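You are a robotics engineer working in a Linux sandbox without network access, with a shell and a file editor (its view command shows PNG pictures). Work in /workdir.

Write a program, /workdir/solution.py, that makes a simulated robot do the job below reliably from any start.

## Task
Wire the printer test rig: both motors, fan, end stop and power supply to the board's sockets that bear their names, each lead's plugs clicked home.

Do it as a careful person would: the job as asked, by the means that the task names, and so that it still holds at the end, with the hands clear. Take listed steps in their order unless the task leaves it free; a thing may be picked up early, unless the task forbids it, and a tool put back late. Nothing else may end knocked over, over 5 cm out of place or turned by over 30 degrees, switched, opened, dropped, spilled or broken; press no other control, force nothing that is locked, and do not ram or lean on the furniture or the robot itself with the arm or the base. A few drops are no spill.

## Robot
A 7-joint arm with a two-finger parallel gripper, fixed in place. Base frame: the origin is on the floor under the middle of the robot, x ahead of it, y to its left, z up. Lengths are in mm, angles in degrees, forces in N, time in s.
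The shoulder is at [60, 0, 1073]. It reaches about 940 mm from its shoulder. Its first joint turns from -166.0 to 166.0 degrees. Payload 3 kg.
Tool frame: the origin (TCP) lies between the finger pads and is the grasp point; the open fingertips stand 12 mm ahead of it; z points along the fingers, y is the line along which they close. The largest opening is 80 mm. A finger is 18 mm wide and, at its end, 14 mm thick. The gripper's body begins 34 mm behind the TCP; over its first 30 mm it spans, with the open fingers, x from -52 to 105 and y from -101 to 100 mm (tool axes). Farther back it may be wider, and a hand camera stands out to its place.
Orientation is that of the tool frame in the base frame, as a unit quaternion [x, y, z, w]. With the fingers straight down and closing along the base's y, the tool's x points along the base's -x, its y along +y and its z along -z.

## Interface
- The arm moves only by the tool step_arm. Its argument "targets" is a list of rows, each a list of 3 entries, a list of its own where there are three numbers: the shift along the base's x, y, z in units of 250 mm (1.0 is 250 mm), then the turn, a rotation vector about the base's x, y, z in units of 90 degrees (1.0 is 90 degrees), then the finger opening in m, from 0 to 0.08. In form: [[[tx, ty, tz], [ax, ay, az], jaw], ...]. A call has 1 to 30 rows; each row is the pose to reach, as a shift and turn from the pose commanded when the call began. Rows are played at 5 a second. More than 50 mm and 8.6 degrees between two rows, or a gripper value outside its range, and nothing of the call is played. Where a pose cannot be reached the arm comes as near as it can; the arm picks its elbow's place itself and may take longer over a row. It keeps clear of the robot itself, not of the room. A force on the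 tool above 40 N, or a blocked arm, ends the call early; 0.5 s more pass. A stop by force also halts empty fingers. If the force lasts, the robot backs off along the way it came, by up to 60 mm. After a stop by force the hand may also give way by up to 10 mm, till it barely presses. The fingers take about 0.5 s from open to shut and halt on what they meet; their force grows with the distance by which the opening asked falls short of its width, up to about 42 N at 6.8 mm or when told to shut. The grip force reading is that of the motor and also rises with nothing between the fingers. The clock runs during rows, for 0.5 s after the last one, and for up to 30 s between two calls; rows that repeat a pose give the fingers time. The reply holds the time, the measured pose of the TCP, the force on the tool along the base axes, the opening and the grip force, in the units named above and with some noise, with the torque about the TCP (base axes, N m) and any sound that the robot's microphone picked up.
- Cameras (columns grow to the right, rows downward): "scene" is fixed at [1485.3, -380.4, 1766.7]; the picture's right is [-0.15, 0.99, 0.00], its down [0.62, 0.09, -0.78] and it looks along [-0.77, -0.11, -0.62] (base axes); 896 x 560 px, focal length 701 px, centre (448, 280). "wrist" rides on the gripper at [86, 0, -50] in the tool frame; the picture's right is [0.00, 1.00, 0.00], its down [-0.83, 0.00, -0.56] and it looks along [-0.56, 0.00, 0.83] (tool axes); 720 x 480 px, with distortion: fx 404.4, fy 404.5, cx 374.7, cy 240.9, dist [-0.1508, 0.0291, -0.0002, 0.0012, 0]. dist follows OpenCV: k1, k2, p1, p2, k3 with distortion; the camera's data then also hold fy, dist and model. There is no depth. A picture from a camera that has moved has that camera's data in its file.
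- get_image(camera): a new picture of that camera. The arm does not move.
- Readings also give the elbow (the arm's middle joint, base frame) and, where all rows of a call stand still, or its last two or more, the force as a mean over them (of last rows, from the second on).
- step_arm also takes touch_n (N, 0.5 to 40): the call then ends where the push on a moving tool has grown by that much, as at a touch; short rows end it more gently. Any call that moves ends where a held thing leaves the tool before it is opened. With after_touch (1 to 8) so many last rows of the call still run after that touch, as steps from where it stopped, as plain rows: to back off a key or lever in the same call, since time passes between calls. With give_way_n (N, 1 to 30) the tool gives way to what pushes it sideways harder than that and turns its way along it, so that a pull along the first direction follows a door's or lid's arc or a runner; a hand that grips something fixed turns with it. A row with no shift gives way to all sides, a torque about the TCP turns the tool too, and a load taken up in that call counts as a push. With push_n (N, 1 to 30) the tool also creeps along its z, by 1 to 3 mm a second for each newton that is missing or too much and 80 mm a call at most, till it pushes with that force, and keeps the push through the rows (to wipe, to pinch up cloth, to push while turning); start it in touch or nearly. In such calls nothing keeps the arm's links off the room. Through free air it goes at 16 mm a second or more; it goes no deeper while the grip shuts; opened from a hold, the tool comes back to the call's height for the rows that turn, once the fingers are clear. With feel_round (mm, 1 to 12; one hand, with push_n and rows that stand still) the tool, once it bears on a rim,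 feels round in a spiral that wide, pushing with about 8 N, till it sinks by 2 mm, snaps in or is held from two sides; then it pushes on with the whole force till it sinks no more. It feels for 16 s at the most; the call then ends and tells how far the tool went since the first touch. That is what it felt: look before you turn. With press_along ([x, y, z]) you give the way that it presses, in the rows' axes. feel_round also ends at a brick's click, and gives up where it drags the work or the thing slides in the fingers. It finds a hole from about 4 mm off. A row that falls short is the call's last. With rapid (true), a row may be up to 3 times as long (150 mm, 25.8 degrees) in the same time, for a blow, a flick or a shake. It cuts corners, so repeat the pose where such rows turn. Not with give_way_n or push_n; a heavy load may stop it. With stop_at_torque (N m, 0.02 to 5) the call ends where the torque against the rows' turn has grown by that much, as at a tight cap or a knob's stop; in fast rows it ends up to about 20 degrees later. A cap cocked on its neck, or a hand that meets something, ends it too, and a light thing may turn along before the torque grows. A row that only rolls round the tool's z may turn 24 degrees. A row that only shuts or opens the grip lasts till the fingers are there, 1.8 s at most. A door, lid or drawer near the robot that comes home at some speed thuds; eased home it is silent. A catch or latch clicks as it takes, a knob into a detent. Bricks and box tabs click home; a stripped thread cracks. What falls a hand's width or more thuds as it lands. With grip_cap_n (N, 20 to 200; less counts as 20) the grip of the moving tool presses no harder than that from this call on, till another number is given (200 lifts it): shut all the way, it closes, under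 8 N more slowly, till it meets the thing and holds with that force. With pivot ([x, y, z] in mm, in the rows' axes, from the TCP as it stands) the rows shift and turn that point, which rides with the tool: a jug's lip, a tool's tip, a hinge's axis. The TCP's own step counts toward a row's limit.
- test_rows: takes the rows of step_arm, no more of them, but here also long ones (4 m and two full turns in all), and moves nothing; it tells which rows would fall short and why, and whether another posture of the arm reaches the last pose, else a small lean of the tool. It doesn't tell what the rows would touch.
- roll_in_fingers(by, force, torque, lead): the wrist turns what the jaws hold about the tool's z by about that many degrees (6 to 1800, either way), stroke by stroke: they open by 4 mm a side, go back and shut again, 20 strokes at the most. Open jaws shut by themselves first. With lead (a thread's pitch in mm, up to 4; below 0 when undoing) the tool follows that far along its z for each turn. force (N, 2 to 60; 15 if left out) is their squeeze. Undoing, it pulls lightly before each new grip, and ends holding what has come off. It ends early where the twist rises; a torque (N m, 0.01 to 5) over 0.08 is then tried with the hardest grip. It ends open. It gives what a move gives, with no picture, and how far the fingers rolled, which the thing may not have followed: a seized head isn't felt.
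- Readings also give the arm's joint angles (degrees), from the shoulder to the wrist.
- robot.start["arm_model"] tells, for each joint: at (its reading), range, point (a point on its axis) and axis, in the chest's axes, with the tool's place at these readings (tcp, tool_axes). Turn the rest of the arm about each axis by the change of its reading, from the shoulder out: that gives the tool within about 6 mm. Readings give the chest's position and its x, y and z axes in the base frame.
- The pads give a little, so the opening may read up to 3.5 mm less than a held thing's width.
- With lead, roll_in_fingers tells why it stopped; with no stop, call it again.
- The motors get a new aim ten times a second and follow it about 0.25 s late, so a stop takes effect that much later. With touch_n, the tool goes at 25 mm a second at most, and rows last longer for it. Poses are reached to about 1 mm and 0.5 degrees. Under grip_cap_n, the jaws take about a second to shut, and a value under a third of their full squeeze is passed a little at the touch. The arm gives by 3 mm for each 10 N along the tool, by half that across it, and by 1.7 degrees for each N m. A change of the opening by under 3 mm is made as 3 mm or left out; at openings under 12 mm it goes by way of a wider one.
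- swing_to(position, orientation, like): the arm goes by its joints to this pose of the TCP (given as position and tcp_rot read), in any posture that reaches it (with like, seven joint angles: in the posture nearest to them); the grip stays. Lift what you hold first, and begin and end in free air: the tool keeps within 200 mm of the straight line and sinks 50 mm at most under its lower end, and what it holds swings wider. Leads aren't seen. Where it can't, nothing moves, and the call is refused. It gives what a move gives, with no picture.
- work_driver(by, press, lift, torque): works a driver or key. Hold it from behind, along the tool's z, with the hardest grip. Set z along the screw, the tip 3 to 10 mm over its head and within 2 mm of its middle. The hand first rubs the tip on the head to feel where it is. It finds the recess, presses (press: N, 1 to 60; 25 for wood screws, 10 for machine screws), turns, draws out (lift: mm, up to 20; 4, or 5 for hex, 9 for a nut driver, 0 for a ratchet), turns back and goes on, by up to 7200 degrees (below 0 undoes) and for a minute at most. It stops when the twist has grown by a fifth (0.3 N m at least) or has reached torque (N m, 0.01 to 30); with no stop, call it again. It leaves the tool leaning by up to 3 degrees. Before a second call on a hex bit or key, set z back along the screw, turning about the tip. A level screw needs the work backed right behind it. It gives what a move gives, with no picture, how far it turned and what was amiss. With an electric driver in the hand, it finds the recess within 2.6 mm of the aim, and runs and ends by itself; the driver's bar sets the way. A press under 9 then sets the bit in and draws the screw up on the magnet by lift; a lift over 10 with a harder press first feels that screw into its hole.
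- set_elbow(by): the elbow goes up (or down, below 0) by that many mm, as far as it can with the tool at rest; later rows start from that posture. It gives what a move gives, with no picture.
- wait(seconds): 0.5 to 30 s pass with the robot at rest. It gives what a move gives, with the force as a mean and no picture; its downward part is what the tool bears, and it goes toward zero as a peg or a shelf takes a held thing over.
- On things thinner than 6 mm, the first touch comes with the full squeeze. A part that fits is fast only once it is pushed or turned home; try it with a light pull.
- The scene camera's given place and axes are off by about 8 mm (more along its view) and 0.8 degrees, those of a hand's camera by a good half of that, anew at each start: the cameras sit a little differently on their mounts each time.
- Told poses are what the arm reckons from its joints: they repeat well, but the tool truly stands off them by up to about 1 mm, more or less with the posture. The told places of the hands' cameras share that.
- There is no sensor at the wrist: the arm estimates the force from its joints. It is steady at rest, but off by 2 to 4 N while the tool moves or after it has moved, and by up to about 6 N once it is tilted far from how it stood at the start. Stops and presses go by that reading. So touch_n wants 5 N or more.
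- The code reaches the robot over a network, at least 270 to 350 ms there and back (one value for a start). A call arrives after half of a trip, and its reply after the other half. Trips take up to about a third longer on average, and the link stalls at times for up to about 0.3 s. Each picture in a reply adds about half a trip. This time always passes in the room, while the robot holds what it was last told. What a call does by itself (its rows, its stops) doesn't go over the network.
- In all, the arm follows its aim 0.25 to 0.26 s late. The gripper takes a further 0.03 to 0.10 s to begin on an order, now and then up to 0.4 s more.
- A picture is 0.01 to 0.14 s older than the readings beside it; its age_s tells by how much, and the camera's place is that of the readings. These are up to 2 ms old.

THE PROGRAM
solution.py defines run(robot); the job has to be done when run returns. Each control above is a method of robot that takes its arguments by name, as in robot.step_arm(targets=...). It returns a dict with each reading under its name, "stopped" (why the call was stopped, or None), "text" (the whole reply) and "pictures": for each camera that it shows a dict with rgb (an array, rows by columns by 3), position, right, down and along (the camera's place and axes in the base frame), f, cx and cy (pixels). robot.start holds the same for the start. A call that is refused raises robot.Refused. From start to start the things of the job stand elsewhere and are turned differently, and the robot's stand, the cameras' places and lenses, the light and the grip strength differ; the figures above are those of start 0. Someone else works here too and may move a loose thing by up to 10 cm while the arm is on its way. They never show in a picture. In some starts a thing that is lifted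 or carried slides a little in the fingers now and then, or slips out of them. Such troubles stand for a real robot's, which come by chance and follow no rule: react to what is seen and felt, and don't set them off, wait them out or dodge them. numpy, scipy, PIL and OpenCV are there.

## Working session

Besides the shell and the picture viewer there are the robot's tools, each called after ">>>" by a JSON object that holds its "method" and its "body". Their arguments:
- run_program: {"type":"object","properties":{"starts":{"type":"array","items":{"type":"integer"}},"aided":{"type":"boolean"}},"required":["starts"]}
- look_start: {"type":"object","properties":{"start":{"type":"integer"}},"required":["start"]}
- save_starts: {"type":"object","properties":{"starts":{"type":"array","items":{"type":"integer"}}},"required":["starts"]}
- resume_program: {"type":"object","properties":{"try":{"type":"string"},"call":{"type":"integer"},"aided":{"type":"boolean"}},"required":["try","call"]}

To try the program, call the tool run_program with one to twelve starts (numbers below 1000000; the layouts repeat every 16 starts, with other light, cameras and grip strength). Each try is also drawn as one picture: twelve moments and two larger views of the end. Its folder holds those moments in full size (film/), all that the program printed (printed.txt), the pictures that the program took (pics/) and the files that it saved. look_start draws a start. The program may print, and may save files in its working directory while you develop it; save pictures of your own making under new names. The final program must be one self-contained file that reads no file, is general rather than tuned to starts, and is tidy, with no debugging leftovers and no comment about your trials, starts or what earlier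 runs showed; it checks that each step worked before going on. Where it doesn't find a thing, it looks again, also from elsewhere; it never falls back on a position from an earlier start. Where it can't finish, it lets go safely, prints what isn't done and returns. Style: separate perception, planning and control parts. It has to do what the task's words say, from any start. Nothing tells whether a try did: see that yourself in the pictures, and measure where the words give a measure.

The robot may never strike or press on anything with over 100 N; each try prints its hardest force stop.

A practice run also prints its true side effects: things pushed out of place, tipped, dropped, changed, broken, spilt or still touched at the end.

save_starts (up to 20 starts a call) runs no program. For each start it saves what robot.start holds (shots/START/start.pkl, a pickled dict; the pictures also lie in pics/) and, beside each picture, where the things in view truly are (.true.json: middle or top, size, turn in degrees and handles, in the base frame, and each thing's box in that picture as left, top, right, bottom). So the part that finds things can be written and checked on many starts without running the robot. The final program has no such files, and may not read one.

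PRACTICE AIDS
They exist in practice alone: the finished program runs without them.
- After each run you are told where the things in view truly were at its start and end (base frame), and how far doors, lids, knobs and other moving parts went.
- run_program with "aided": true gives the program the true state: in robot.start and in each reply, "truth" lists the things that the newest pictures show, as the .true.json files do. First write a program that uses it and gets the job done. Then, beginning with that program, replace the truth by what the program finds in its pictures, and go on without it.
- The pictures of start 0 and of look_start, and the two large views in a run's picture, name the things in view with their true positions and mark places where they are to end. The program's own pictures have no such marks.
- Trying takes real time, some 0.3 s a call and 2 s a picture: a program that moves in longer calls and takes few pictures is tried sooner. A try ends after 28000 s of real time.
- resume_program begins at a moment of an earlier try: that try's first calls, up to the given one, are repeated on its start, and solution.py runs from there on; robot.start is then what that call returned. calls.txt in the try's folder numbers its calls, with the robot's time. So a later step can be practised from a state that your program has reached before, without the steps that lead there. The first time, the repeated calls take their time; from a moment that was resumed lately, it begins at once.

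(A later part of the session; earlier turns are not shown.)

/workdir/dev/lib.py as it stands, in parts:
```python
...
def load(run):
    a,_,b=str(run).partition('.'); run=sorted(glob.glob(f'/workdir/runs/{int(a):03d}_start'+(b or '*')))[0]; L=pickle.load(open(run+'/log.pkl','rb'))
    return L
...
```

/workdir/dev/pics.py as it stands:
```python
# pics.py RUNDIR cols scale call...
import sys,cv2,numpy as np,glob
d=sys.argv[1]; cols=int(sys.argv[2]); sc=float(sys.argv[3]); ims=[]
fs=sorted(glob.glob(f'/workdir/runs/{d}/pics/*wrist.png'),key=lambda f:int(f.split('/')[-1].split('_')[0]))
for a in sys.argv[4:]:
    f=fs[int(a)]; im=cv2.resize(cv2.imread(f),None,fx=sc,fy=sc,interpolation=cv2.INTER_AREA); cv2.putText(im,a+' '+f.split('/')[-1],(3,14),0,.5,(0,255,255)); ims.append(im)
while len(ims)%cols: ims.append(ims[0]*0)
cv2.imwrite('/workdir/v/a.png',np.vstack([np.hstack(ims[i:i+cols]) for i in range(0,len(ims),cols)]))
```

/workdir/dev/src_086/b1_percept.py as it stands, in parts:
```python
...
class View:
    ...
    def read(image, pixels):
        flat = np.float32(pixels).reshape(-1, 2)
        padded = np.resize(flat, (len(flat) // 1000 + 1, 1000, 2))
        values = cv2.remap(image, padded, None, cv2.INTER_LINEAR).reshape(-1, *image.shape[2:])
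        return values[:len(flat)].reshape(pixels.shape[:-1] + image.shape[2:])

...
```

>>> {"method": "run_program", "body": {"starts": [1021,1022,1023,1024,1025,1026,1027,1028,1029,1030,1031,1034]}}

```text
start 1021: the program ran to its end; ended at 1088 s after 584 calls; force stops 0; side effects: none; picture: runs/086_start1021/film.png
truly, at the start (base frame, mm): green motor lead middle [748.0, 412.0, 883.0]; green plug middle [671.0, 410.0, 885.0], turned -70.0 degrees; green plug middle [687.0, 365.0, 885.0], turned -70.0 degrees; red fan lead middle [776.0, 268.0, 883.0]; red plug middle [703.0, 293.0, 885.0], turned -91.0 degrees; red plug middle [703.0, 245.0, 885.0], turned -91.0 degrees; yellow power lead middle [635.0, -220.0, 883.0]; yellow plug middle [564.0, -192.0, 885.0], turned -94.0 degrees; yellow plug middle [561.0, -240.0, 885.0], turned -94.0 degrees; white switch lead middle [658.0, -323.0, 883.0]; white plug middle [604.0, -308.0, 885.0], turned -118.0 degrees; white plug middle [581.0, -351.0, 885.0], turned -118.0 degrees; blue motor lead middle [717.0, -401.0, 883.0]; blue plug middle [665.0, -345.0, 886.0], turned -119.0 degrees; blue plug middle [642.0, -387.0, 885.0], turned -119.0 degrees
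truly, at the end (base frame, mm): green motor lead middle [680.0, 53.0, 952.0]; green plug middle [696.0, 7.0, 950.0], turned -90.0 degrees; green plug middle [613.0, 78.0, 915.0], turned -90.0 degrees; red fan lead middle [657.0, -11.0, 936.0]; red plug middle [613.0, 45.0, 915.0], turned -90.0 degrees; red plug middle [677.0, -59.0, 914.0], turned 90.0 degrees; yellow power lead middle [651.0, 146.0, 941.0]; yellow plug middle [632.0, 179.0, 940.0], turned -91.0 degrees; yellow plug middle [613.0, 111.0, 915.0], turned -90.0 degrees; white switch lead middle [651.0, -24.0, 952.0]; white plug middle [613.0, 12.0, 915.0], turned -91.0 degrees; white plug middle [613.0, -83.0, 914.0], turned -90.0 degrees; blue motor lead middle [673.0, 28.0, 963.0]; blue plug middle [613.0, -21.0, 915.0], turned -89.0 degrees; blue plug middle [695.0, 86.0, 950.0], turned -91.0 degrees; frame corner screw middle [820.0, -78.0, 902.0], turned to 0.0 degrees (shut 0.0, open 1440.0)
truly, parts that move: frame corner screw turns from 0 (shut) to 1440 (open) degrees: 0 at the start, 0 to 0 on the way, 0 at the end
power lead: the fingers did not close squarely on the plug
power lead: the plug has slid in the fingers
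All ten plugs have clicked home.

start 1022: the program ran to its end; ended at 1032 s after 546 calls; force stops 0; side effects: none; picture: runs/086_start1022/film.png
truly, at the start (base frame, mm): green motor lead middle [780.0, 417.0, 883.0]; green plug middle [710.0, 448.0, 885.0], turned -96.0 degrees; green plug middle [705.0, 400.0, 885.0], turned -96.0 degrees; red fan lead middle [815.0, 330.0, 883.0]; red plug middle [743.0, 357.0, 885.0], turned -92.0 degrees; red plug middle [742.0, 309.0, 885.0], turned -92.0 degrees; yellow power lead middle [750.0, -186.0, 883.0]; yellow plug middle [680.0, -153.0, 885.0], turned -97.0 degrees; yellow plug middle [674.0, -201.0, 885.0], turned -97.0 degrees; white switch lead middle [885.0, -230.0, 883.0]; white plug middle [814.0, -205.0, 885.0], turned -90.0 degrees; white plug middle [810.0, -252.0, 885.0], turned -92.0 degrees; blue motor lead middle [770.0, -316.0, 883.0]; blue plug middle [697.0, -339.0, 885.0], turned -54.0 degrees; blue plug middle [725.0, -378.0, 885.0], turned -54.0 degrees
truly, at the end (base frame, mm): green motor lead middle [781.0, 98.0, 948.0]; green plug middle [796.0, 57.0, 950.0], turned -90.0 degrees; green plug middle [713.0, 128.0, 915.0], turned -91.0 degrees; red fan lead middle [766.0, 57.0, 950.0]; red plug middle [776.0, -9.0, 914.0], turned -90.0 degrees; red plug middle [713.0, 95.0, 915.0], turned -91.0 degrees; yellow power lead middle [704.0, 190.0, 970.0]; yellow plug middle [713.0, 161.0, 915.0], turned -90.0 degrees; yellow plug middle [732.0, 228.0, 940.0], turned 90.0 degrees; white switch lead middle [742.0, 11.0, 947.0]; white plug middle [714.0, 62.0, 915.0], turned -90.0 degrees; white plug middle [713.0, -33.0, 914.0], turned -90.0 degrees; blue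 motor lead middle [769.0, 72.0, 962.0]; blue plug middle [796.0, 137.0, 950.0], turned -90.0 degrees; blue plug middle [713.0, 29.0, 915.0], turned 90.0 degrees; frame corner screw middle [920.0, -28.0, 902.0], turned to 0.0 degrees (shut 0.0, open 1440.0)
truly, parts that move: frame corner screw turns from 0 (shut) to 1440 (open) degrees: 0 at the start, 0 to 0 on the way, 0 at the end
All ten plugs have clicked home.

start 1023: the program ran to its end; ended at 1048 s after 548 calls; force stops 0; side effects: none; picture: runs/086_start1023/film.png
truly, at the start (base frame, mm): green motor lead middle [731.0, 334.0, 883.0]; green plug middle [654.0, 337.0, 885.0], turned -75.0 degrees; green plug middle [667.0, 291.0, 885.0], turned -75.0 degrees; red fan lead middle [649.0, 212.0, 883.0]; red plug middle [600.0, 271.0, 885.0], turned -122.0 degrees; red plug middle [575.0, 231.0, 885.0], turned -122.0 degrees; yellow power lead middle [677.0, -259.0, 883.0]; yellow plug middle [601.0, -246.0, 885.0], turned -82.0 degrees; yellow plug middle [608.0, -293.0, 885.0], turned -82.0 degrees; white switch lead middle [752.0, -376.0, 883.0]; white plug middle [689.0, -333.0, 885.0], turned -106.0 degrees; white plug middle [675.0, -379.0, 885.0], turned -106.0 degrees; blue motor lead middle [686.0, -502.0, 883.0]; blue plug middle [626.0, -455.0, 885.0], turned -110.0 degrees; blue plug middle [609.0, -500.0, 885.0], turned -110.0 degrees
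truly, at the end (base frame, mm): green motor lead middle [681.0, -8.0, 944.0]; green plug middle [696.0, -43.0, 950.0], turned -90.0 degrees; green plug middle [613.0, 28.0, 915.0], turned -90.0 degrees; red fan lead middle [667.0, -44.0, 955.0]; red plug middle [677.0, -109.0, 914.0], turned -90.0 degrees; red plug middle [613.0, -5.0, 915.0], turned -90.0 degrees; yellow power lead middle [606.0, 86.0, 973.0]; yellow plug middle [614.0, 61.0, 915.0], turned -90.0 degrees; yellow plug middle [631.0, 128.0, 940.0], turned 90.0 degrees; white switch lead middle [639.0, -72.0, 935.0]; white plug middle [614.0, -38.0, 915.0], turned -90.0 degrees; white plug middle [612.0, -132.0, 914.0], turned 90.0 degrees; blue motor lead middle [665.0, -22.0, 959.0]; blue plug middle [696.0, 37.0, 950.0], turned -91.0 degrees; blue plug middle [613.0, -70.0, 915.0], turned 91.0 degrees; frame corner screw middle [820.0, -128.0, 902.0], turned to 0.0 degrees (shut 0.0, open 1440.0)
truly, parts that move: frame corner screw turns from 0 (shut) to 1440 (open) degrees: 0 at the start, 0 to 0 on the way, 0 at the end
All ten plugs have clicked home.

start 1024: the program ran to its end; ended at 2760 s after 1602 calls; force stops 1, the hardest at 40 N; side effects: rig green lead a on the floor; picture: runs/086_start1024/film.png
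truly, at the start (base frame, mm): green motor lead middle [735.0, -179.0, 884.0]; green plug middle [744.0, -102.0, 885.0], turned -169.0 degrees; green plug middle [697.0, -113.0, 885.0], turned -169.0 degrees; red fan lead middle [728.0, -249.0, 883.0]; red plug middle [679.0, -190.0, 886.0], turned -121.0 degrees; red plug middle [655.0, -231.0, 885.0], turned -124.0 degrees; yellow power lead middle [422.0, -678.0, 883.0]; yellow plug middle [401.0, -604.0, 885.0], turned -146.0 degrees; yellow plug middle [361.0, -631.0, 885.0], turned -146.0 degrees; white switch lead middle [317.0, -638.0, 883.0]; white plug middle [259.0, -582.0, 885.0], turned -106.0 degrees; white plug middle [246.0, -628.0, 885.0], turned -106.0 degrees; blue motor lead middle [208.0, -751.0, 883.0]; blue plug middle [192.0, -676.0, 885.0], turned -150.0 degrees; blue plug middle [151.0, -700.0, 885.0], turned -150.0 degrees
truly, at the end (base frame, mm): green motor lead middle [823.0, -25.0, 18.0]; green plug middle [747.0, 20.0, 13.0], turned 39.0 degrees; red fan lead middle [484.0, -423.0, 934.0]; red plug middle [501.0, -366.0, 915.0], turned -134.0 degrees; red plug middle [472.0, -484.0, 914.0], turned 45.0 degrees; yellow power lead middle [564.0, -292.0, 974.0]; yellow plug middle [548.0, -319.0, 915.0], turned -135.0 degrees; yellow plug middle [608.0, -286.0, 940.0], turned 45.0 degrees; white switch lead middle [458.0, -460.0, 961.0]; white plug middle [478.0, -390.0, 915.0], turned -135.0 degrees; white plug middle [410.0, -456.0, 914.0], turned -135.0 degrees; blue motor lead middle [526.0, -416.0, 954.0]; blue plug middle [454.0, -414.0, 915.0], turned 45.0 degrees; blue plug middle [589.0, -395.0, 950.0], turned -135.0 degrees; frame corner screw middle [560.0, -600.0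, 902.0], turned to 0.0 degrees (shut 0.0, open 1440.0); glass wash jar middle [679.0, -509.0, 925.0], turned -135.0 degrees
truly, parts that move: frame corner screw turns from 0 (shut) to 1440 (open) degrees: 0 at the start, 0 to 0 on the way, 0 at the end; spares case latch slides from 0 (shut) to 26 (open) mm: 0 at the start, 0 to 0 on the way, 0 at the end
X motor lead: it has come out of board X MOTOR
fan lead: the plug has slid in the fingers
fan lead: something is in the way of the fingers
Y motor lead: it has come out of board Y MOTOR
fan lead: no plug can be gripped where it lies
Y motor lead: no plug can be gripped where it lies
Y motor lead: its other plug does not hang free
fan lead: it has come out of board FAN
fan lead: it has come out of FAN
Y motor lead: no loose plug was found
Y motor lead: the cord can not be pinched where it lies
Y motor lead: no loose plug was found
Y motor lead: the cord can not be pinched where it lies
Y motor lead: no loose plug was found
Y motor lead: the cord can not be pinched where it lies
Y motor lead: no loose plug was found
Y motor lead: the cord can not be pinched where it lies
Y motor lead: no loose plug was found
Y motor lead: the cord can not be pinched where it lies
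Y motor lead: no loose plug was found
X motor lead: no plug can be gripped where it lies
X motor lead: its other plug does not hang free
fan lead: a pose is out of reach
fan lead: a pose is out of reach
fan lead: a pose is out of reach
Not done: Y motor lead at board Y MOTOR, Y motor lead at Y MOTOR

start 1025: the program ran to its end; ended at 1148 s after 600 calls; force stops 0; side effects: none; picture: runs/086_start1025/film.png
truly, at the start (base frame, mm): green motor lead middle [880.0, 287.0, 883.0]; green plug middle [817.0, 332.0, 885.0], turned -108.0 degrees; green plug middle [803.0, 286.0, 885.0], turned -108.0 degrees; red fan lead middle [808.0, 249.0, 883.0]; red plug middle [737.0, 283.0, 885.0], turned -93.0 degrees; red plug middle [734.0, 235.0, 885.0], turned -93.0 degrees; yellow power lead middle [745.0, -272.0, 883.0]; yellow plug middle [690.0, -255.0, 885.0], turned -116.0 degrees; yellow plug middle [669.0, -298.0, 885.0], turned -116.0 degrees; white switch lead middle [845.0, -304.0, 883.0]; white plug middle [770.0, -289.0, 885.0], turned -84.0 degrees; white plug middle [775.0, -336.0, 885.0], turned -84.0 degrees; blue motor lead middle [745.0, -406.0, 883.0]; blue plug middle [669.0, -415.0, 885.0], turned -65.0 degrees; blue plug middle [689.0, -459.0, 885.0], turned -65.0 degrees
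truly, at the end (base frame, mm): green motor lead middle [782.0, -6.0, 945.0]; green plug middle [797.0, -43.0, 950.0], turned -90.0 degrees; green plug middle [713.0, 28.0, 915.0], turned -90.0 degrees; red fan lead middle [767.0, -44.0, 954.0]; red plug middle [776.0, -109.0, 914.0], turned -90.0 degrees; red plug middle [713.0, -5.0, 915.0], turned -91.0 degrees; yellow power lead middle [741.0, 127.0, 949.0]; yellow plug middle [713.0, 61.0, 915.0], turned -90.0 degrees; yellow plug middle [732.0, 128.0, 940.0], turned -90.0 degrees; white switch lead middle [734.0, -90.0, 978.0]; white plug middle [714.0, -38.0, 915.0], turned -90.0 degrees; white plug middle [713.0, -133.0, 914.0], turned 90.0 degrees; blue motor lead middle [762.0, -22.0, 958.0]; blue plug middle [796.0, 37.0, 950.0], turned -91.0 degrees; blue plug middle [713.0, -71.0, 915.0], turned 90.0 degrees; frame corner screw middle [920.0, -128.0, 902.0], turned to 0.0 degrees (shut 0.0, open 1440.0)
truly, parts that move: frame corner screw turns from 0 (shut) to 1440 (open) degrees: 0 at the start, 0 to 0 on the way, 0 at the end
All ten plugs have clicked home.

start 1026: the program ran to its end; ended at 1038 s after 552 calls; force stops 0; side effects: none; picture: runs/086_start1026/film.png
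truly, at the start (base frame, mm): green motor lead middle [703.0, 289.0, 883.0]; green plug middle [645.0, 339.0, 885.0], turned -113.0 degrees; green plug middle [626.0, 295.0, 885.0], turned -113.0 degrees; red fan lead middle [780.0, 237.0, 883.0]; red plug middle [714.0, 276.0, 886.0], turned -103.0 degrees; red plug middle [704.0, 229.0, 885.0], turned -102.0 degrees; yellow power lead middle [755.0, -280.0, 884.0]; yellow plug middle [686.0, -241.0, 885.0], turned -104.0 degrees; yellow plug middle [681.0, -293.0, 886.0], turned -101.0 degrees; white switch lead middle [718.0, -339.0, 883.0]; white plug middle [641.0, -335.0, 885.0], turned -76.0 degrees; white plug middle [653.0, -381.0, 885.0], turned -76.0 degrees; blue motor lead middle [729.0, -425.0, 883.0]; blue plug middle [652.0, -421.0, 885.0], turned -75.0 degrees; blue plug middle [665.0, -467.0, 885.0], turned -75.0 degrees
truly, at the end (base frame, mm): green motor lead middle [683.0, -12.0, 942.0]; green plug middle [697.0, -43.0, 950.0], turned -90.0 degrees; green plug middle [613.0, 28.0, 915.0], turned -90.0 degrees; red fan lead middle [661.0, -43.0, 953.0]; red plug middle [676.0, -108.0, 914.0], turned -90.0 degrees; red plug middle [613.0, -5.0, 915.0], turned -90.0 degrees; yellow power lead middle [601.0, 93.0, 973.0]; yellow plug middle [613.0, 61.0, 915.0], turned -90.0 degrees; yellow plug middle [631.0, 128.0, 940.0], turned 89.0 degrees; white switch lead middle [636.0, -70.0, 938.0]; white plug middle [613.0, -37.0, 915.0], turned -90.0 degrees; white plug middle [612.0, -133.0, 914.0], turned 90.0 degrees; blue motor lead middle [668.0, -26.0, 964.0]; blue plug middle [696.0, 37.0, 950.0], turned -90.0 degrees; blue plug middle [613.0, -70.0, 915.0], turned 91.0 degrees; frame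 corner screw middle [820.0, -128.0, 902.0], turned to 0.0 degrees (shut 0.0, open 1440.0)
truly, parts that move: frame corner screw turns from 0 (shut) to 1440 (open) degrees: 0 at the start, 0 to 0 on the way, 0 at the end
All ten plugs have clicked home.

start 1027: the program ran to its end; ended at 1047 s after 562 calls; force stops 0; side effects: none; picture: runs/086_start1027/film.png
truly, at the start (base frame, mm): green motor lead middle [831.0, 220.0, 883.0]; green plug middle [758.0, 245.0, 885.0], turned -91.0 degrees; green plug middle [757.0, 197.0, 885.0], turned -91.0 degrees; red fan lead middle [721.0, 156.0, 883.0]; red plug middle [646.0, 174.0, 885.0], turned -85.0 degrees; red plug middle [650.0, 126.0, 885.0], turned -85.0 degrees; yellow power lead middle [747.0, -349.0, 883.0]; yellow plug middle [675.0, -318.0, 885.0], turned -97.0 degrees; yellow plug middle [673.0, -366.0, 885.0], turned -96.0 degrees; white switch lead middle [805.0, -394.0, 884.0]; white plug middle [728.0, -386.0, 886.0], turned -78.0 degrees; white plug middle [738.0, -434.0, 885.0], turned -76.0 degrees; blue motor lead middle [689.0, -555.0, 883.0]; blue plug middle [616.0, -533.0, 885.0], turned -89.0 degrees; blue plug middle [617.0, -581.0, 885.0], turned -89.0 degrees
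truly, at the end (base frame, mm): green motor lead middle [725.0, -109.0, 956.0]; green plug middle [663.0, -73.0, 915.0], turned -90.0 degrees; green plug middle [746.0, -143.0, 950.0], turned 90.0 degrees; red fan lead middle [716.0, -145.0, 955.0]; red plug middle [727.0, -209.0, 914.0], turned -89.0 degrees; red plug middle [663.0, -105.0, 915.0], turned -91.0 degrees; yellow power lead middle [655.0, -9.0, 974.0]; yellow plug middle [664.0, -39.0, 915.0], turned -90.0 degrees; yellow plug middle [682.0, 28.0, 940.0], turned 89.0 degrees; white switch lead middle [686.0, -194.0, 977.0]; white plug middle [664.0, -138.0, 915.0], turned -90.0 degrees; white plug middle [664.0, -233.0, 914.0], turned 90.0 degrees; blue motor lead middle [715.0, -126.0, 958.0]; blue plug middle [746.0, -64.0, 950.0], turned -90.0 degrees; blue plug middle [663.0, -173.0, 916.0], turned 91.0 degrees; frame corner screw middle [870.0, -228.0, 902.0], turned to 0.0 degrees (shut 0.0, open 1440.0)
truly, parts that move: frame corner screw turns from 0 (shut) to 1440 (open) degrees: 0 at the start, 0 to 0 on the way, 0 at the end
All ten plugs have clicked home.

start 1028: the program ran to its end; ended at 1573 s after 820 calls; force stops 0; side effects: none; picture: runs/086_start1028/film.png
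truly, at the start (base frame, mm): green motor lead middle [614.0, 295.0, 883.0]; green plug middle [559.0, 349.0, 885.0], turned -117.0 degrees; green plug middle [538.0, 307.0, 885.0], turned -117.0 degrees; red fan lead middle [613.0, 216.0, 883.0]; red plug middle [547.0, 255.0, 885.0], turned -103.0 degrees; red plug middle [536.0, 208.0, 885.0], turned -103.0 degrees; yellow power lead middle [556.0, -276.0, 883.0]; yellow plug middle [481.0, -259.0, 885.0], turned -85.0 degrees; yellow plug middle [485.0, -306.0, 885.0], turned -85.0 degrees; white switch lead middle [629.0, -308.0, 883.0]; white plug middle [553.0, -319.0, 885.0], turned -64.0 degrees; white plug middle [573.0, -362.0, 885.0], turned -64.0 degrees; blue motor lead middle [630.0, -462.0, 883.0]; blue plug middle [570.0, -415.0, 885.0], turned -110.0 degrees; blue plug middle [553.0, -460.0, 885.0], turned -110.0 degrees; frame corner screw middle [720.0, -128.0, 902.0], turned to 0.0 degrees (shut 0.0, open 1440.0)
truly, at the end (base frame, mm): green motor lead middle [584.0, -6.0, 941.0]; green plug middle [597.0, -43.0, 950.0], turned -90.0 degrees; green plug middle [513.0, 28.0, 915.0], turned -90.0 degrees; red fan lead middle [567.0, -43.0, 951.0]; red plug middle [577.0, -109.0, 914.0], turned -89.0 degrees; red plug middle [513.0, -4.0, 915.0], turned -91.0 degrees; yellow power lead middle [512.0, 95.0, 964.0]; yellow plug middle [513.0, 61.0, 915.0], turned -90.0 degrees; yellow plug middle [532.0, 128.0, 940.0], turned 90.0 degrees; white switch lead middle [548.0, -96.0, 966.0]; white plug middle [514.0, -38.0, 915.0], turned -90.0 degrees; white plug middle [512.0, -133.0, 914.0], turned -90.0 degrees; blue motor lead middle [566.0, -16.0, 957.0]; blue plug middle [596.0, 36.0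, 950.0], turned 89.0 degrees; blue plug middle [513.0, -70.0, 916.0], turned -89.0 degrees; frame corner screw middle [720.0, -128.0, 902.0], turned to 0.0 degrees (shut 0.0, open 1440.0)
truly, parts that move: frame corner screw turns from 0 (shut) to 1440 (open) degrees: 0 at the start, 0 to 0 on the way, 0 at the end
X motor lead: the plug can not be stood up as it is held
X motor lead: no plug can be gripped where it lies
X motor lead: its other plug does not hang free
X motor lead: its other plug does not hang free
X motor lead: no plug can be gripped where it lies
All ten plugs have clicked home.

start 1029: the program ran to its end; ended at 1387 s after 769 calls; force stops 0; side effects: none; picture: runs/086_start1029/film.png
truly, at the start (base frame, mm): green motor lead middle [585.0, 229.0, 883.0]; green plug middle [513.0, 255.0, 885.0], turned -92.0 degrees; green plug middle [511.0, 207.0, 885.0], turned -92.0 degrees; red fan lead middle [559.0, 139.0, 883.0]; red plug middle [489.0, 170.0, 885.0], turned -95.0 degrees; red plug middle [484.0, 122.0, 885.0], turned -95.0 degrees; yellow power lead middle [543.0, -319.0, 883.0]; yellow plug middle [468.0, -337.0, 885.0], turned -58.0 degrees; yellow plug middle [494.0, -378.0, 885.0], turned -58.0 degrees; white switch lead middle [655.0, -448.0, 883.0]; white plug middle [604.0, -391.0, 885.0], turned -120.0 degrees; white plug middle [580.0, -432.0, 885.0], turned -120.0 degrees; blue motor lead middle [698.0, -512.0, 883.0]; blue plug middle [621.0, -525.0, 885.0], turned -64.0 degrees; blue plug middle [642.0, -560.0, 885.0], turned -68.0 degrees; glass wash jar middle [740.0, -80.0, 925.0], turned -90.0 degrees
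truly, at the end (base frame, mm): green motor lead middle [579.0, -100.0, 947.0]; green plug middle [596.0, -143.0, 950.0], turned -90.0 degrees; green plug middle [513.0, -72.0, 915.0], turned -91.0 degrees; red fan lead middle [566.0, -144.0, 942.0]; red plug middle [577.0, -209.0, 914.0], turned -90.0 degrees; red plug middle [513.0, -105.0, 915.0], turned -91.0 degrees; yellow power lead middle [511.0, -13.0, 974.0]; yellow plug middle [514.0, -39.0, 915.0], turned -90.0 degrees; yellow plug middle [533.0, 28.0, 940.0], turned 90.0 degrees; white switch lead middle [521.0, -190.0, 982.0]; white plug middle [513.0, -138.0, 915.0], turned -90.0 degrees; white plug middle [513.0, -233.0, 914.0], turned 90.0 degrees; blue motor lead middle [571.0, -106.0, 947.0]; blue plug middle [513.0, -172.0, 915.0], turned -89.0 degrees; blue plug middle [597.0, -63.0, 950.0], turned -90.0 degrees; frame corner screw middle [720.0, -228.0, 902.0], turned to 0.0 degrees (shut 0.0, open 1440.0)
truly, parts that move: frame corner screw turns from 0 (shut) to 1440 (open) degrees: 0 at the start, 0 to 0 on the way, 0 at the end
X motor lead: the plug has slid in the fingers
X motor lead: no plug can be gripped where it lies
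X motor lead: the plug has slid in the fingers
X motor lead: the plug has slid in the fingers
X motor lead: the plug has slid in the fingers
end stop lead: the fingers did not close squarely on the plug
All ten plugs have clicked home.

start 1030: the program ran to its end; ended at 1187 s after 627 calls; force stops 0; side effects: none; picture: runs/086_start1030/film.png
truly, at the start (base frame, mm): green motor lead middle [641.0, 248.0, 883.0]; green plug middle [568.0, 272.0, 885.0], turned -90.0 degrees; green plug middle [568.0, 224.0, 885.0], turned -90.0 degrees; red fan lead middle [795.0, 140.0, 882.0]; red plug middle [727.0, 163.0, 885.0], turned -86.0 degrees; red plug middle [731.0, 115.0, 885.0], turned -86.0 degrees; yellow power lead middle [789.0, -379.0, 883.0]; yellow plug middle [733.0, -326.0, 885.0], turned -115.0 degrees; yellow plug middle [712.0, -370.0, 885.0], turned -115.0 degrees; white switch lead middle [679.0, -442.0, 883.0]; white plug middle [604.0, -427.0, 885.0], turned -83.0 degrees; white plug middle [609.0, -475.0, 885.0], turned -84.0 degrees; blue motor lead middle [753.0, -484.0, 883.0]; blue plug middle [676.0, -488.0, 885.0], turned -68.0 degrees; blue plug middle [694.0, -533.0, 885.0], turned -69.0 degrees
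truly, at the end (base frame, mm): green motor lead middle [681.0, -106.0, 946.0]; green plug middle [696.0, -143.0, 950.0], turned -90.0 degrees; green plug middle [613.0, -73.0, 915.0], turned -90.0 degrees; red fan lead middle [657.0, -147.0, 948.0]; red plug middle [676.0, -209.0, 914.0], turned -89.0 degrees; red plug middle [614.0, -105.0, 916.0], turned -91.0 degrees; yellow power lead middle [605.0, -3.0, 969.0]; yellow plug middle [612.0, -39.0, 916.0], turned -90.0 degrees; yellow plug middle [634.0, 28.0, 940.0], turned 90.0 degrees; white switch lead middle [649.0, -191.0, 969.0]; white plug middle [612.0, -138.0, 915.0], turned -90.0 degrees; white plug middle [614.0, -233.0, 914.0], turned -90.0 degrees; blue motor lead middle [667.0, -130.0, 967.0]; blue plug middle [695.0, -64.0, 950.0], turned -90.0 degrees; blue plug middle [613.0, -172.0, 915.0], turned 90.0 degrees; frame corner screw middle [820.0, -228.0, 902.0], turned to 0.0 degrees (shut 0.0, open 1440.0)
truly, parts that move: frame corner screw turns from 0 (shut) to 1440 (open) degrees: 0 at the start, 0 to 0 on the way, 0 at the end
All ten plugs have clicked home.

start 1031: the program ran to its end; ended at 1134 s after 580 calls; force stops 0; side effects: none; picture: runs/086_start1031/film.png
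truly, at the start (base frame, mm): green motor lead middle [779.0, 258.0, 883.0]; green plug middle [723.0, 311.0, 885.0], turned -116.0 degrees; green plug middle [702.0, 268.0, 885.0], turned -116.0 degrees; red fan lead middle [654.0, 221.0, 883.0]; red plug middle [583.0, 251.0, 885.0], turned -95.0 degrees; red plug middle [580.0, 203.0, 885.0], turned -95.0 degrees; yellow power lead middle [749.0, -300.0, 883.0]; yellow plug middle [673.0, -292.0, 885.0], turned -78.0 degrees; yellow plug middle [683.0, -339.0, 885.0], turned -78.0 degrees; white switch lead middle [660.0, -448.0, 883.0]; white plug middle [597.0, -405.0, 885.0], turned -108.0 degrees; white plug middle [584.0, -450.0, 885.0], turned -105.0 degrees; blue motor lead middle [686.0, -512.0, 883.0]; blue plug middle [612.0, -509.0, 885.0], turned -74.0 degrees; blue plug middle [619.0, -548.0, 885.0], turned -78.0 degrees
truly, at the end (base frame, mm): green motor lead middle [680.0, -48.0, 953.0]; green plug middle [696.0, -93.0, 949.0], turned -89.0 degrees; green plug middle [613.0, -23.0, 915.0], turned -90.0 degrees; red fan lead middle [667.0, -94.0, 956.0]; red plug middle [677.0, -159.0, 914.0], turned -89.0 degrees; red plug middle [613.0, -55.0, 915.0], turned -91.0 degrees; yellow power lead middle [605.0, 42.0, 977.0]; yellow plug middle [613.0, 11.0, 915.0], turned -90.0 degrees; yellow plug middle [632.0, 78.0, 939.0], turned 90.0 degrees; white switch lead middle [634.0, -121.0, 935.0]; white plug middle [614.0, -88.0, 915.0], turned -90.0 degrees; white plug middle [612.0, -182.0, 914.0], turned 90.0 degrees; blue motor lead middle [665.0, -72.0, 959.0]; blue plug middle [696.0, -13.0, 950.0], turned -90.0 degrees; blue plug middle [613.0, -121.0, 915.0], turned 90.0 degrees; frame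 corner screw middle [820.0, -178.0, 902.0], turned to 0.0 degrees (shut 0.0, open 1440.0)
truly, parts that move: frame corner screw turns from 0 (shut) to 1440 (open) degrees: 0 at the start, 0 to 0 on the way, 0 at the end; spares case latch slides from 0 (shut) to 26 (open) mm: 0 at the start, 0 to 0 on the way, 0 at the end
All ten plugs have clicked home.

start 1034: the program ran to its end; ended at 1047 s after 544 calls; force stops 0; side effects: none; picture: runs/086_start1034/film.png
truly, at the start (base frame, mm): green motor lead middle [788.0, 383.0, 883.0]; green plug middle [728.0, 431.0, 885.0], turned -111.0 degrees; green plug middle [711.0, 386.0, 885.0], turned -111.0 degrees; red fan lead middle [684.0, 356.0, 883.0]; red plug middle [613.0, 390.0, 885.0], turned -91.0 degrees; red plug middle [612.0, 342.0, 885.0], turned -91.0 degrees; yellow power lead middle [838.0, -139.0, 883.0]; yellow plug middle [763.0, -118.0, 885.0], turned -86.0 degrees; yellow plug middle [767.0, -166.0, 885.0], turned -86.0 degrees; white switch lead middle [734.0, -274.0, 883.0]; white plug middle [683.0, -212.0, 885.0], turned -125.0 degrees; white plug middle [662.0, -255.0, 885.0], turned -124.0 degrees; blue motor lead middle [801.0, -321.0, 883.0]; blue plug middle [726.0, -330.0, 886.0], turned -65.0 degrees; blue plug middle [744.0, -375.0, 885.0], turned -62.0 degrees
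truly, at the end (base frame, mm): green motor lead middle [724.0, 92.0, 956.0]; green plug middle [663.0, 128.0, 915.0], turned -90.0 degrees; green plug middle [746.0, 57.0, 950.0], turned 90.0 degrees; red fan lead middle [714.0, 54.0, 954.0]; red plug middle [725.0, -9.0, 914.0], turned -90.0 degrees; red plug middle [663.0, 95.0, 915.0], turned -91.0 degrees; yellow power lead middle [655.0, 187.0, 971.0]; yellow plug middle [663.0, 161.0, 915.0], turned -90.0 degrees; yellow plug middle [681.0, 228.0, 940.0], turned 90.0 degrees; white switch lead middle [696.0, 6.0, 970.0]; white plug middle [663.0, 62.0, 915.0], turned -90.0 degrees; white plug middle [663.0, -33.0, 914.0], turned -90.0 degrees; blue motor lead middle [714.0, 77.0, 957.0]; blue plug middle [746.0, 137.0, 950.0], turned -91.0 degrees; blue plug middle [663.0, 28.0, 916.0], turned 90.0 degrees; frame corner screw middle [870.0, -28.0, 902.0], turned to 0.0 degrees (shut 0.0, open 1440.0)
truly, parts that move: frame corner screw turns from 0 (shut) to 1440 (open) degrees: 0 at the start, 0 to 0 on the way, 0 at the end
All ten plugs have clicked home.
```

```bash
cd /workdir; cmp solution.py dev/final_086.py && echo "solution.py = final_086"; ls runs/086_start1024/pics | grep -c wrist.png; python3 dev/pics.py 086_start1024 5 0.44 24 25 26 27 28 29 30 31 32 33 34 35 36 37 38 39 40 41 42 43
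```

```text
solution.py = final_086
398
```

View /workdir/v/a.png

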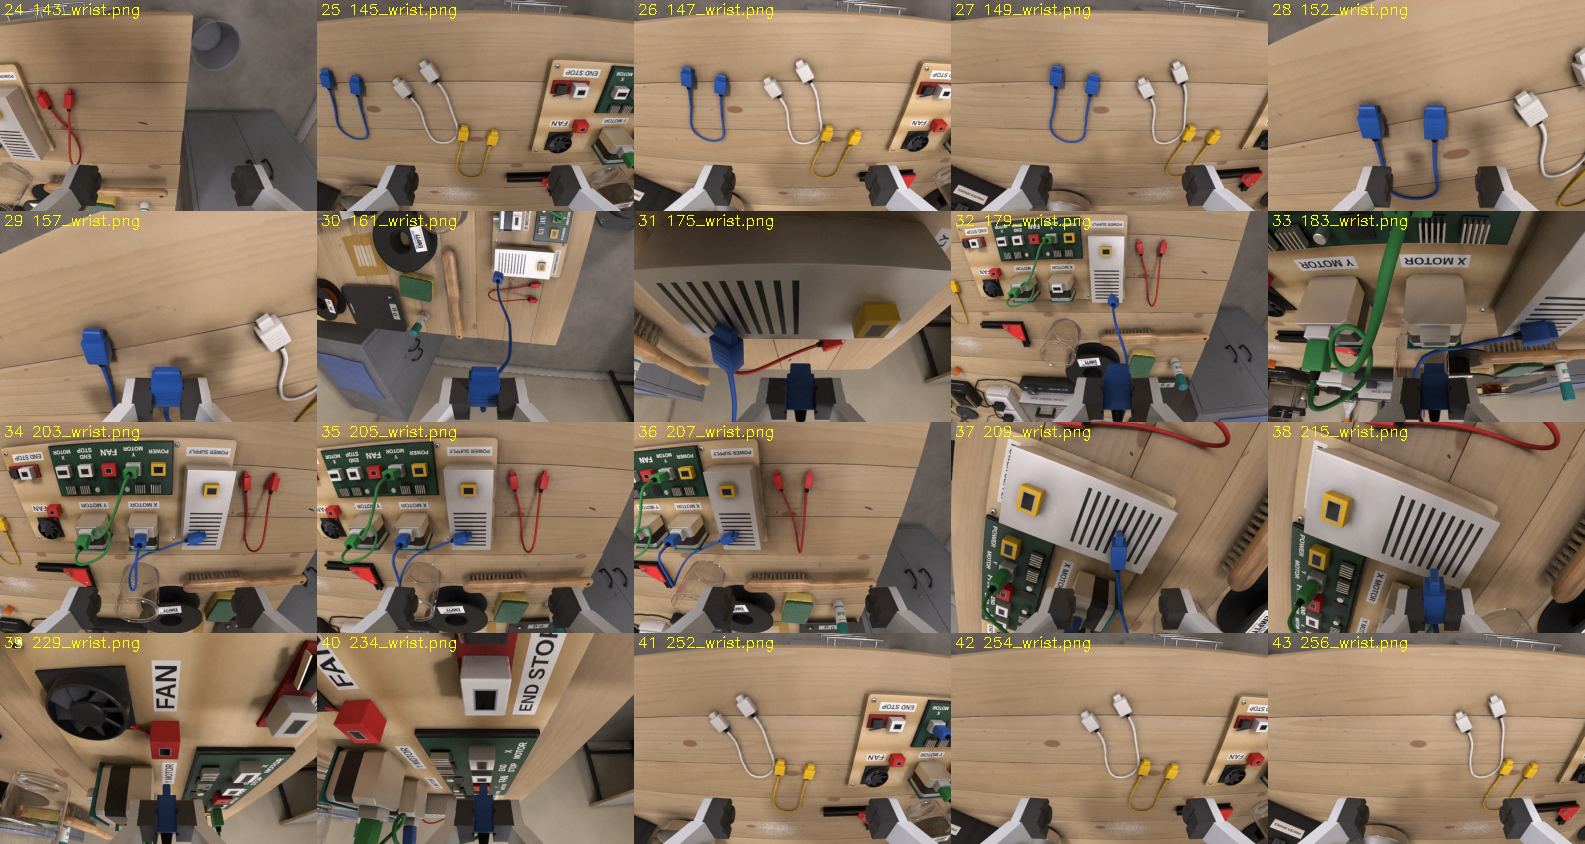

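```bash
cd /workdir; python3 dev/pics.py 086_start1024 5 0.44 45 47 48 49 50 51 52 53 54 55 56 57 58 59 60 61 62 63 64 65
```

```text
(no output)
```

View /workdir/v/a.png

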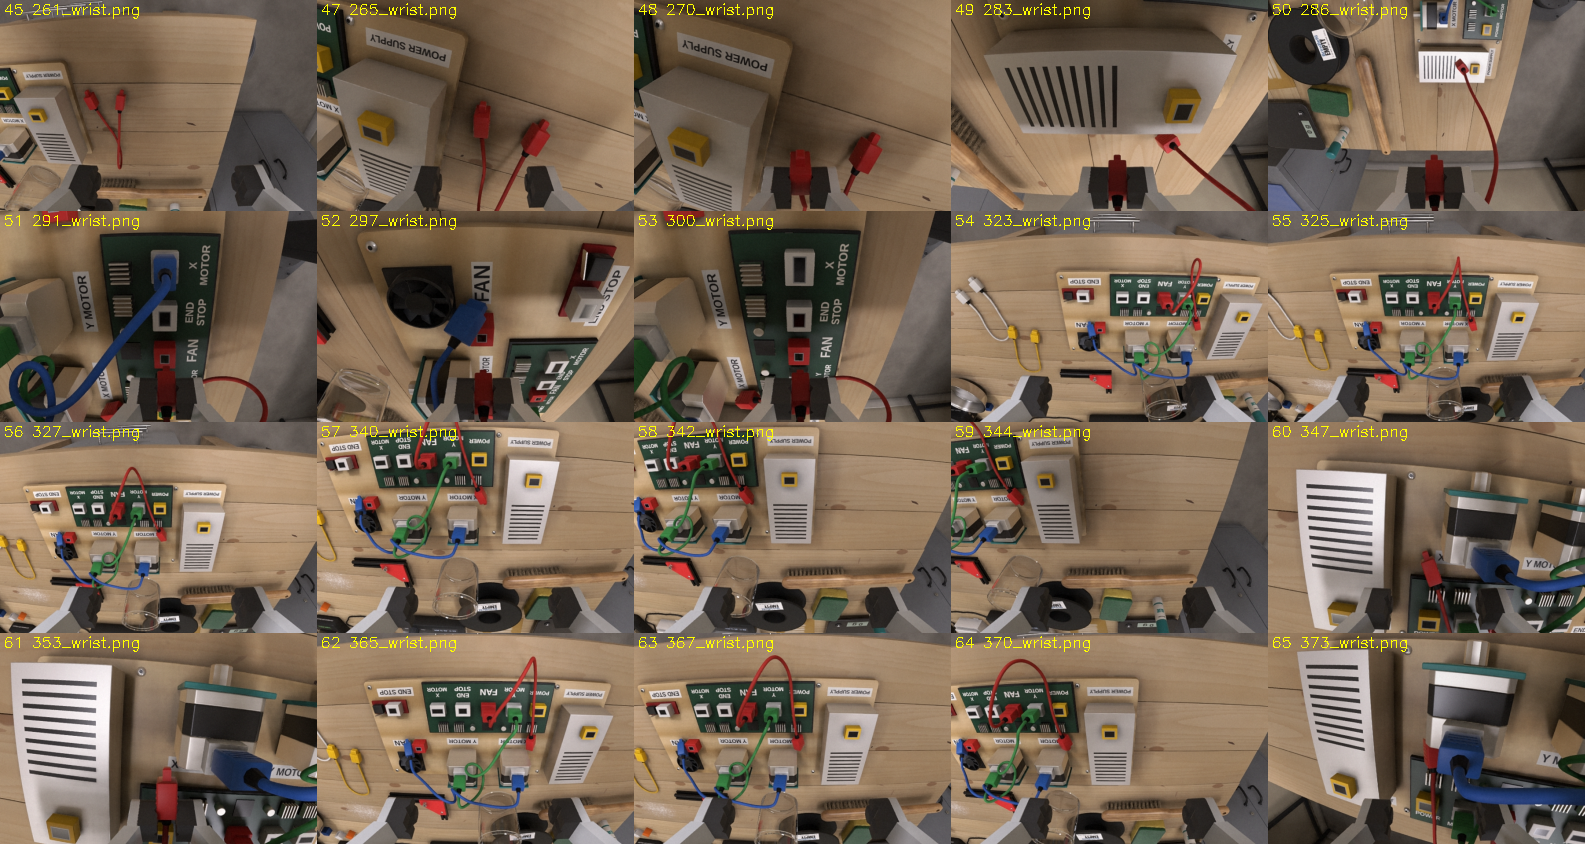

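```bash
cd /workdir; grep -n "def under_cord" -A8 src/c_plan.py; grep -n "^PARKING" -B3 -A12 src/c_plan.py; grep -n "def layings" -A8 src/c_plan.py; cat > /tmp/re.py <<'EOF'
import glob,re
for d in sorted(glob.glob('/workdir/runs/07[6-8]_start*')+glob.glob('/workdir/runs/082_start*')):
    t=open(d+'/printed.txt').read().split('\n'); steps=[(k,re.match(r'\[(\d+)\|\d+\] (\w+) (\w+) ?(.*)',l)) for k,l in enumerate(t)]; steps=[(k,m) for k,m in steps if m]
    for i in range(1,len(steps)-1):
        a,b=steps[i-1][1],steps[i][1]
        if a[2]=='insert' and b[2]=='stand_up':
            j=i
            while steps[j][1][2] not in('pick','unplug'): j-=1
            loose=any('hanging' in l for l in t[steps[j][0]:steps[i][0]])
            tail=' '.join(t[steps[i][0]:steps[min(i+3,len(steps)-1)][0]])
            print(d[-12:],b[1],b[3],b[4],'LOOSE' if loose else 'tied','pop' if 'pop' in tail else '',re.findall(r'wall \((\[.*?\])',tail)[:1])
EOF
python3 /tmp/re.py; awk '$1>=258 && $1<=278' runs/082_start464/calls.log | cut -c1-105 | head -8
```

```text
238:    def under_cord(self, place):
239-        """Whether the cord of a wired lead may run over that place, where a finger would hook it."""
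240-        runs = [np.linspace(SOCKETS[lead.board].top, SOCKETS[lead.device].top, 12)
241-                for lead in LEADS if {lead.board, lead.device} <= self.plugged]
242-        return any(norm((points - place)[:, :2], axis=1).min() < 45 for points in runs)
243-
244-    # ---- picking
245-
246-    def grasp(self, plug, mates, others, socket, missed, floor):
24-SHALLOW = 80                                    # mm2: with less of a plug between the pads, that is all a grasp does
25-ON_SUPPLY = (105, 141, 41)
26-# Level places within a cord's length of each socket, where the lead's other plug can wait.
27:PARKING = {
28-    'board Y MOTOR': [ON_SUPPLY], 'Y MOTOR': [(70, -205, 0)],
29-    'board FAN': [(98, 146, 41)], 'FAN': [(75, -230, 0)],
30-    'board POWER': [(70, 225, 0), ON_SUPPLY], 'POWER SUPPLY': [(65, 235, 0)],
31-    'board X MOTOR': [(85, -230, 0), (30, -230, 0)], 'X MOTOR': [(85, 150, 41)],
32-    'board END STOP': [(80, -218, 0), (30, -212, 0)], 'END STOP': [(60, -250, 0)],
33-}
34-GRASP_ANGLES = np.array(list(itertools.product(range(0, 360, 10), (-30, -20, -10, 0, 8, 16, 24, 32), range(-24, 25, 8))))
35-GRASP_TURNS = np.array([hand_turn(*angles) for angles in GRASP_ANGLES])
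36-
37-
38-def hand_body_points():
39-    grow = np.array([[-BODY_MARGIN], [BODY_MARGIN]])
405:    def layings(self, lead):
406-        """The sockets that may take the lead's first plug, each with a place for the second one to wait; on the left first."""
407-        found, plugged = [], self.plugged
408-        for first, second in ((lead.board, lead.device), (lead.device, lead.board)):
409-            self.plugged = plugged - {second} | {first}
410-            if self.swing(lead, upright(85) + [4, 0, -1.5], second, SOCKETS[first].top):
411-                found.append(first)
412-        self.plugged = plugged
413-        layings = [(first, np.array(spot, float)) for first in found or (lead.board, lead.device) for spot in PARKING[first]]
258 stand_up red board FAN 497.0 3  [ 54.9 157.5  62.6] [90.1 24.5 -0.2] F [-1.7  6.2  1.7] 10.2 24.8 [-7
259 stand_up red board FAN 498.3 2  [ 55.2 156.8  63.2] [89.9 16.9  0.1] F [-2.8  5.8  3.8] 10.2 25.1 [-7
260 stand_up red board FAN 499.6 2  [ 55.5 155.5  64. ] [90.   9.4  0.1] F [-0.3  6.1  3.1] 10.2 25.1 [-6
261 stand_up red board FAN 501.1 3  [ 54.7 160.5  83.8] [90.   9.2  0. ] F [ 0.9  1.3 -1. ] 10.2 24.9 [-6
263 stand_up red board FAN 505.5 2  [ 55.9 153.   82.4] [90.1 18.4  0.1] F [-0.4  2.6  0.6] 10.2 25.3 [-7
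264 stand_up red board FAN 507.6 4 8 [ 55.4 153.6  63.3] [90.1 18.4  0.1] F [-1.1  3.5  2.9] 10.2 24.3 [-
265 stand_up red board FAN 509.1 3  [ 55.5 148.5  65. ] [90.4 11.7 -0.4] F [-0.6  5.5  0.3] 10.2 24.9 [-6
266 stand_up red board FAN 510.3 2  [ 55.7 147.9  65. ] [90.1  9.3 -0.3] F [-1.5  6.   1.1] 10.2 25.1 [-6Traceback (most recent call last):
  File "/tmp/re.py", line 1, in <module>
    import glob,re
    import re
  File "/tmp/re.py", line 2, in <module>
    for d in sorted(glob.glob('/workdir/runs/07[6-8]_start*')+glob.glob('/workdir/runs/082_start*')):
```

```bash
cd /workdir; mv /tmp/re.py dev/t83.py; rm -rf /tmp/__pycache__; python3 dev/t83.py; grep -n "def way" -A16 src/c_plan.py | cut -c1-150; python3 - <<'EOF'
import json,numpy as np
for n in (291,297,300):
    j=json.load(open(f'/workdir/runs/086_start1024/pics/{n}_wrist.json')); print(n,np.round(j['position']))
EOF
grep -n -B1 -A9 "^24[0-9] " runs/086_start1024/calls.txt | head -0; python3 - <<'EOF'
L=[l.split() for l in open('/workdir/runs/086_start1024/calls.txt')]
pics=[i for i,l in enumerate(L) if l[-1]=='get_image']
print([' '.join(l[:2]+l[-1:]) for l in L[pics[50]:pics[52]+1]])
EOF
```

```text
076_start430 215 blue board X MOTOR tied  []
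076_start440 885 yellow POWER SUPPLY tied  ['[56.0, 164.0, 41.0]']
076_start440 920 yellow POWER SUPPLY tied  []
077_start444 211 blue board X MOTOR tied  ['[0.0, -56.0, 25.0]']
077_start444 1131 red board FAN tied  ['[-1.0, -118.0, 24.0]']
077_start444 1501 red board FAN LOOSE pop ['[63.0, -94.0, 24.0]']
077_start449 795 red FAN tied  ['[63.0, -94.0, 24.0]']
077_start462 488 yellow board POWER LOOSE  ['[19.0, 142.0, 50.0]']
078_start464 341 red board FAN LOOSE  ['[0.0, 10.0, 25.0]']
078_start472 582 yellow POWER SUPPLY tied  ['[56.0, 164.0, 41.0]']
078_start472 619 yellow POWER SUPPLY tied  ['[56.0, 164.0, 41.0]']
078_start472 691 yellow POWER SUPPLY tied  ['[56.0, 164.0, 41.0]']
082_start473 561 yellow POWER SUPPLY tied  ['[56.0, 164.0, 41.0]']
082_start474 560 white END STOP tied  ['[-1.0, -118.0, 24.0]']
082_start478 570 yellow POWER SUPPLY tied  ['[56.0, 164.0, 41.0]']
217:    def way(self, start, goal, points, least=0.0, margin=8.0):
218-        """Waypoints up, across and down, no higher than it takes to keep the points clear."""
219-        for z in np.arange(max(least, min(start.p[2], goal.p[2])), 300, 10):
220-            a, b = (pose + Z * max(0, z - pose.p[2]) for pose in (start, goal))
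221-            if all(self.clearance(pose(points)) >= margin for pose in self.between(a, b, 15, 10)):
222-                return [a, b, goal]
223-        return [start, goal]
224-
225-    def view(self, target, distance, yaw=0.0, lean=0.0):
226-        """The hand's pose that has the target in the middle of its picture; it leans as its reach asks."""
227-        turns = [hand_turn(yaw, lean + more) for more in sorted(range(-30, 41, 5), key=abs)]
228-        poses = [Pose(R, np.asarray(target, float) - R @ (CAMERA_AT + distance * CAMERA_ALONG)) for R in turns]
229-        return min(poses, key=lambda pose: max(0.0, self.strain(pose)))
230-
231-    def tether(self, lead):
232-        """Where the lead's cord is fast, if one of its plugs is in."""
233-        for name in (lead.board, lead.device):
291 [ 441. -423. 1009.]
297 [ 408. -545.  981.]
300 [ 433. -432.  998.]
['250 464.3 get_image', '251 469.9 step_arm', '252 471.6 step_arm', '253 473.0 step_arm', '254 474.2 step_arm', '255 475.6 step_arm', '256 475.9 get_image', '257 479.5 step_arm', '258 480.9 step_arm', '259 481.2 get_image']
```

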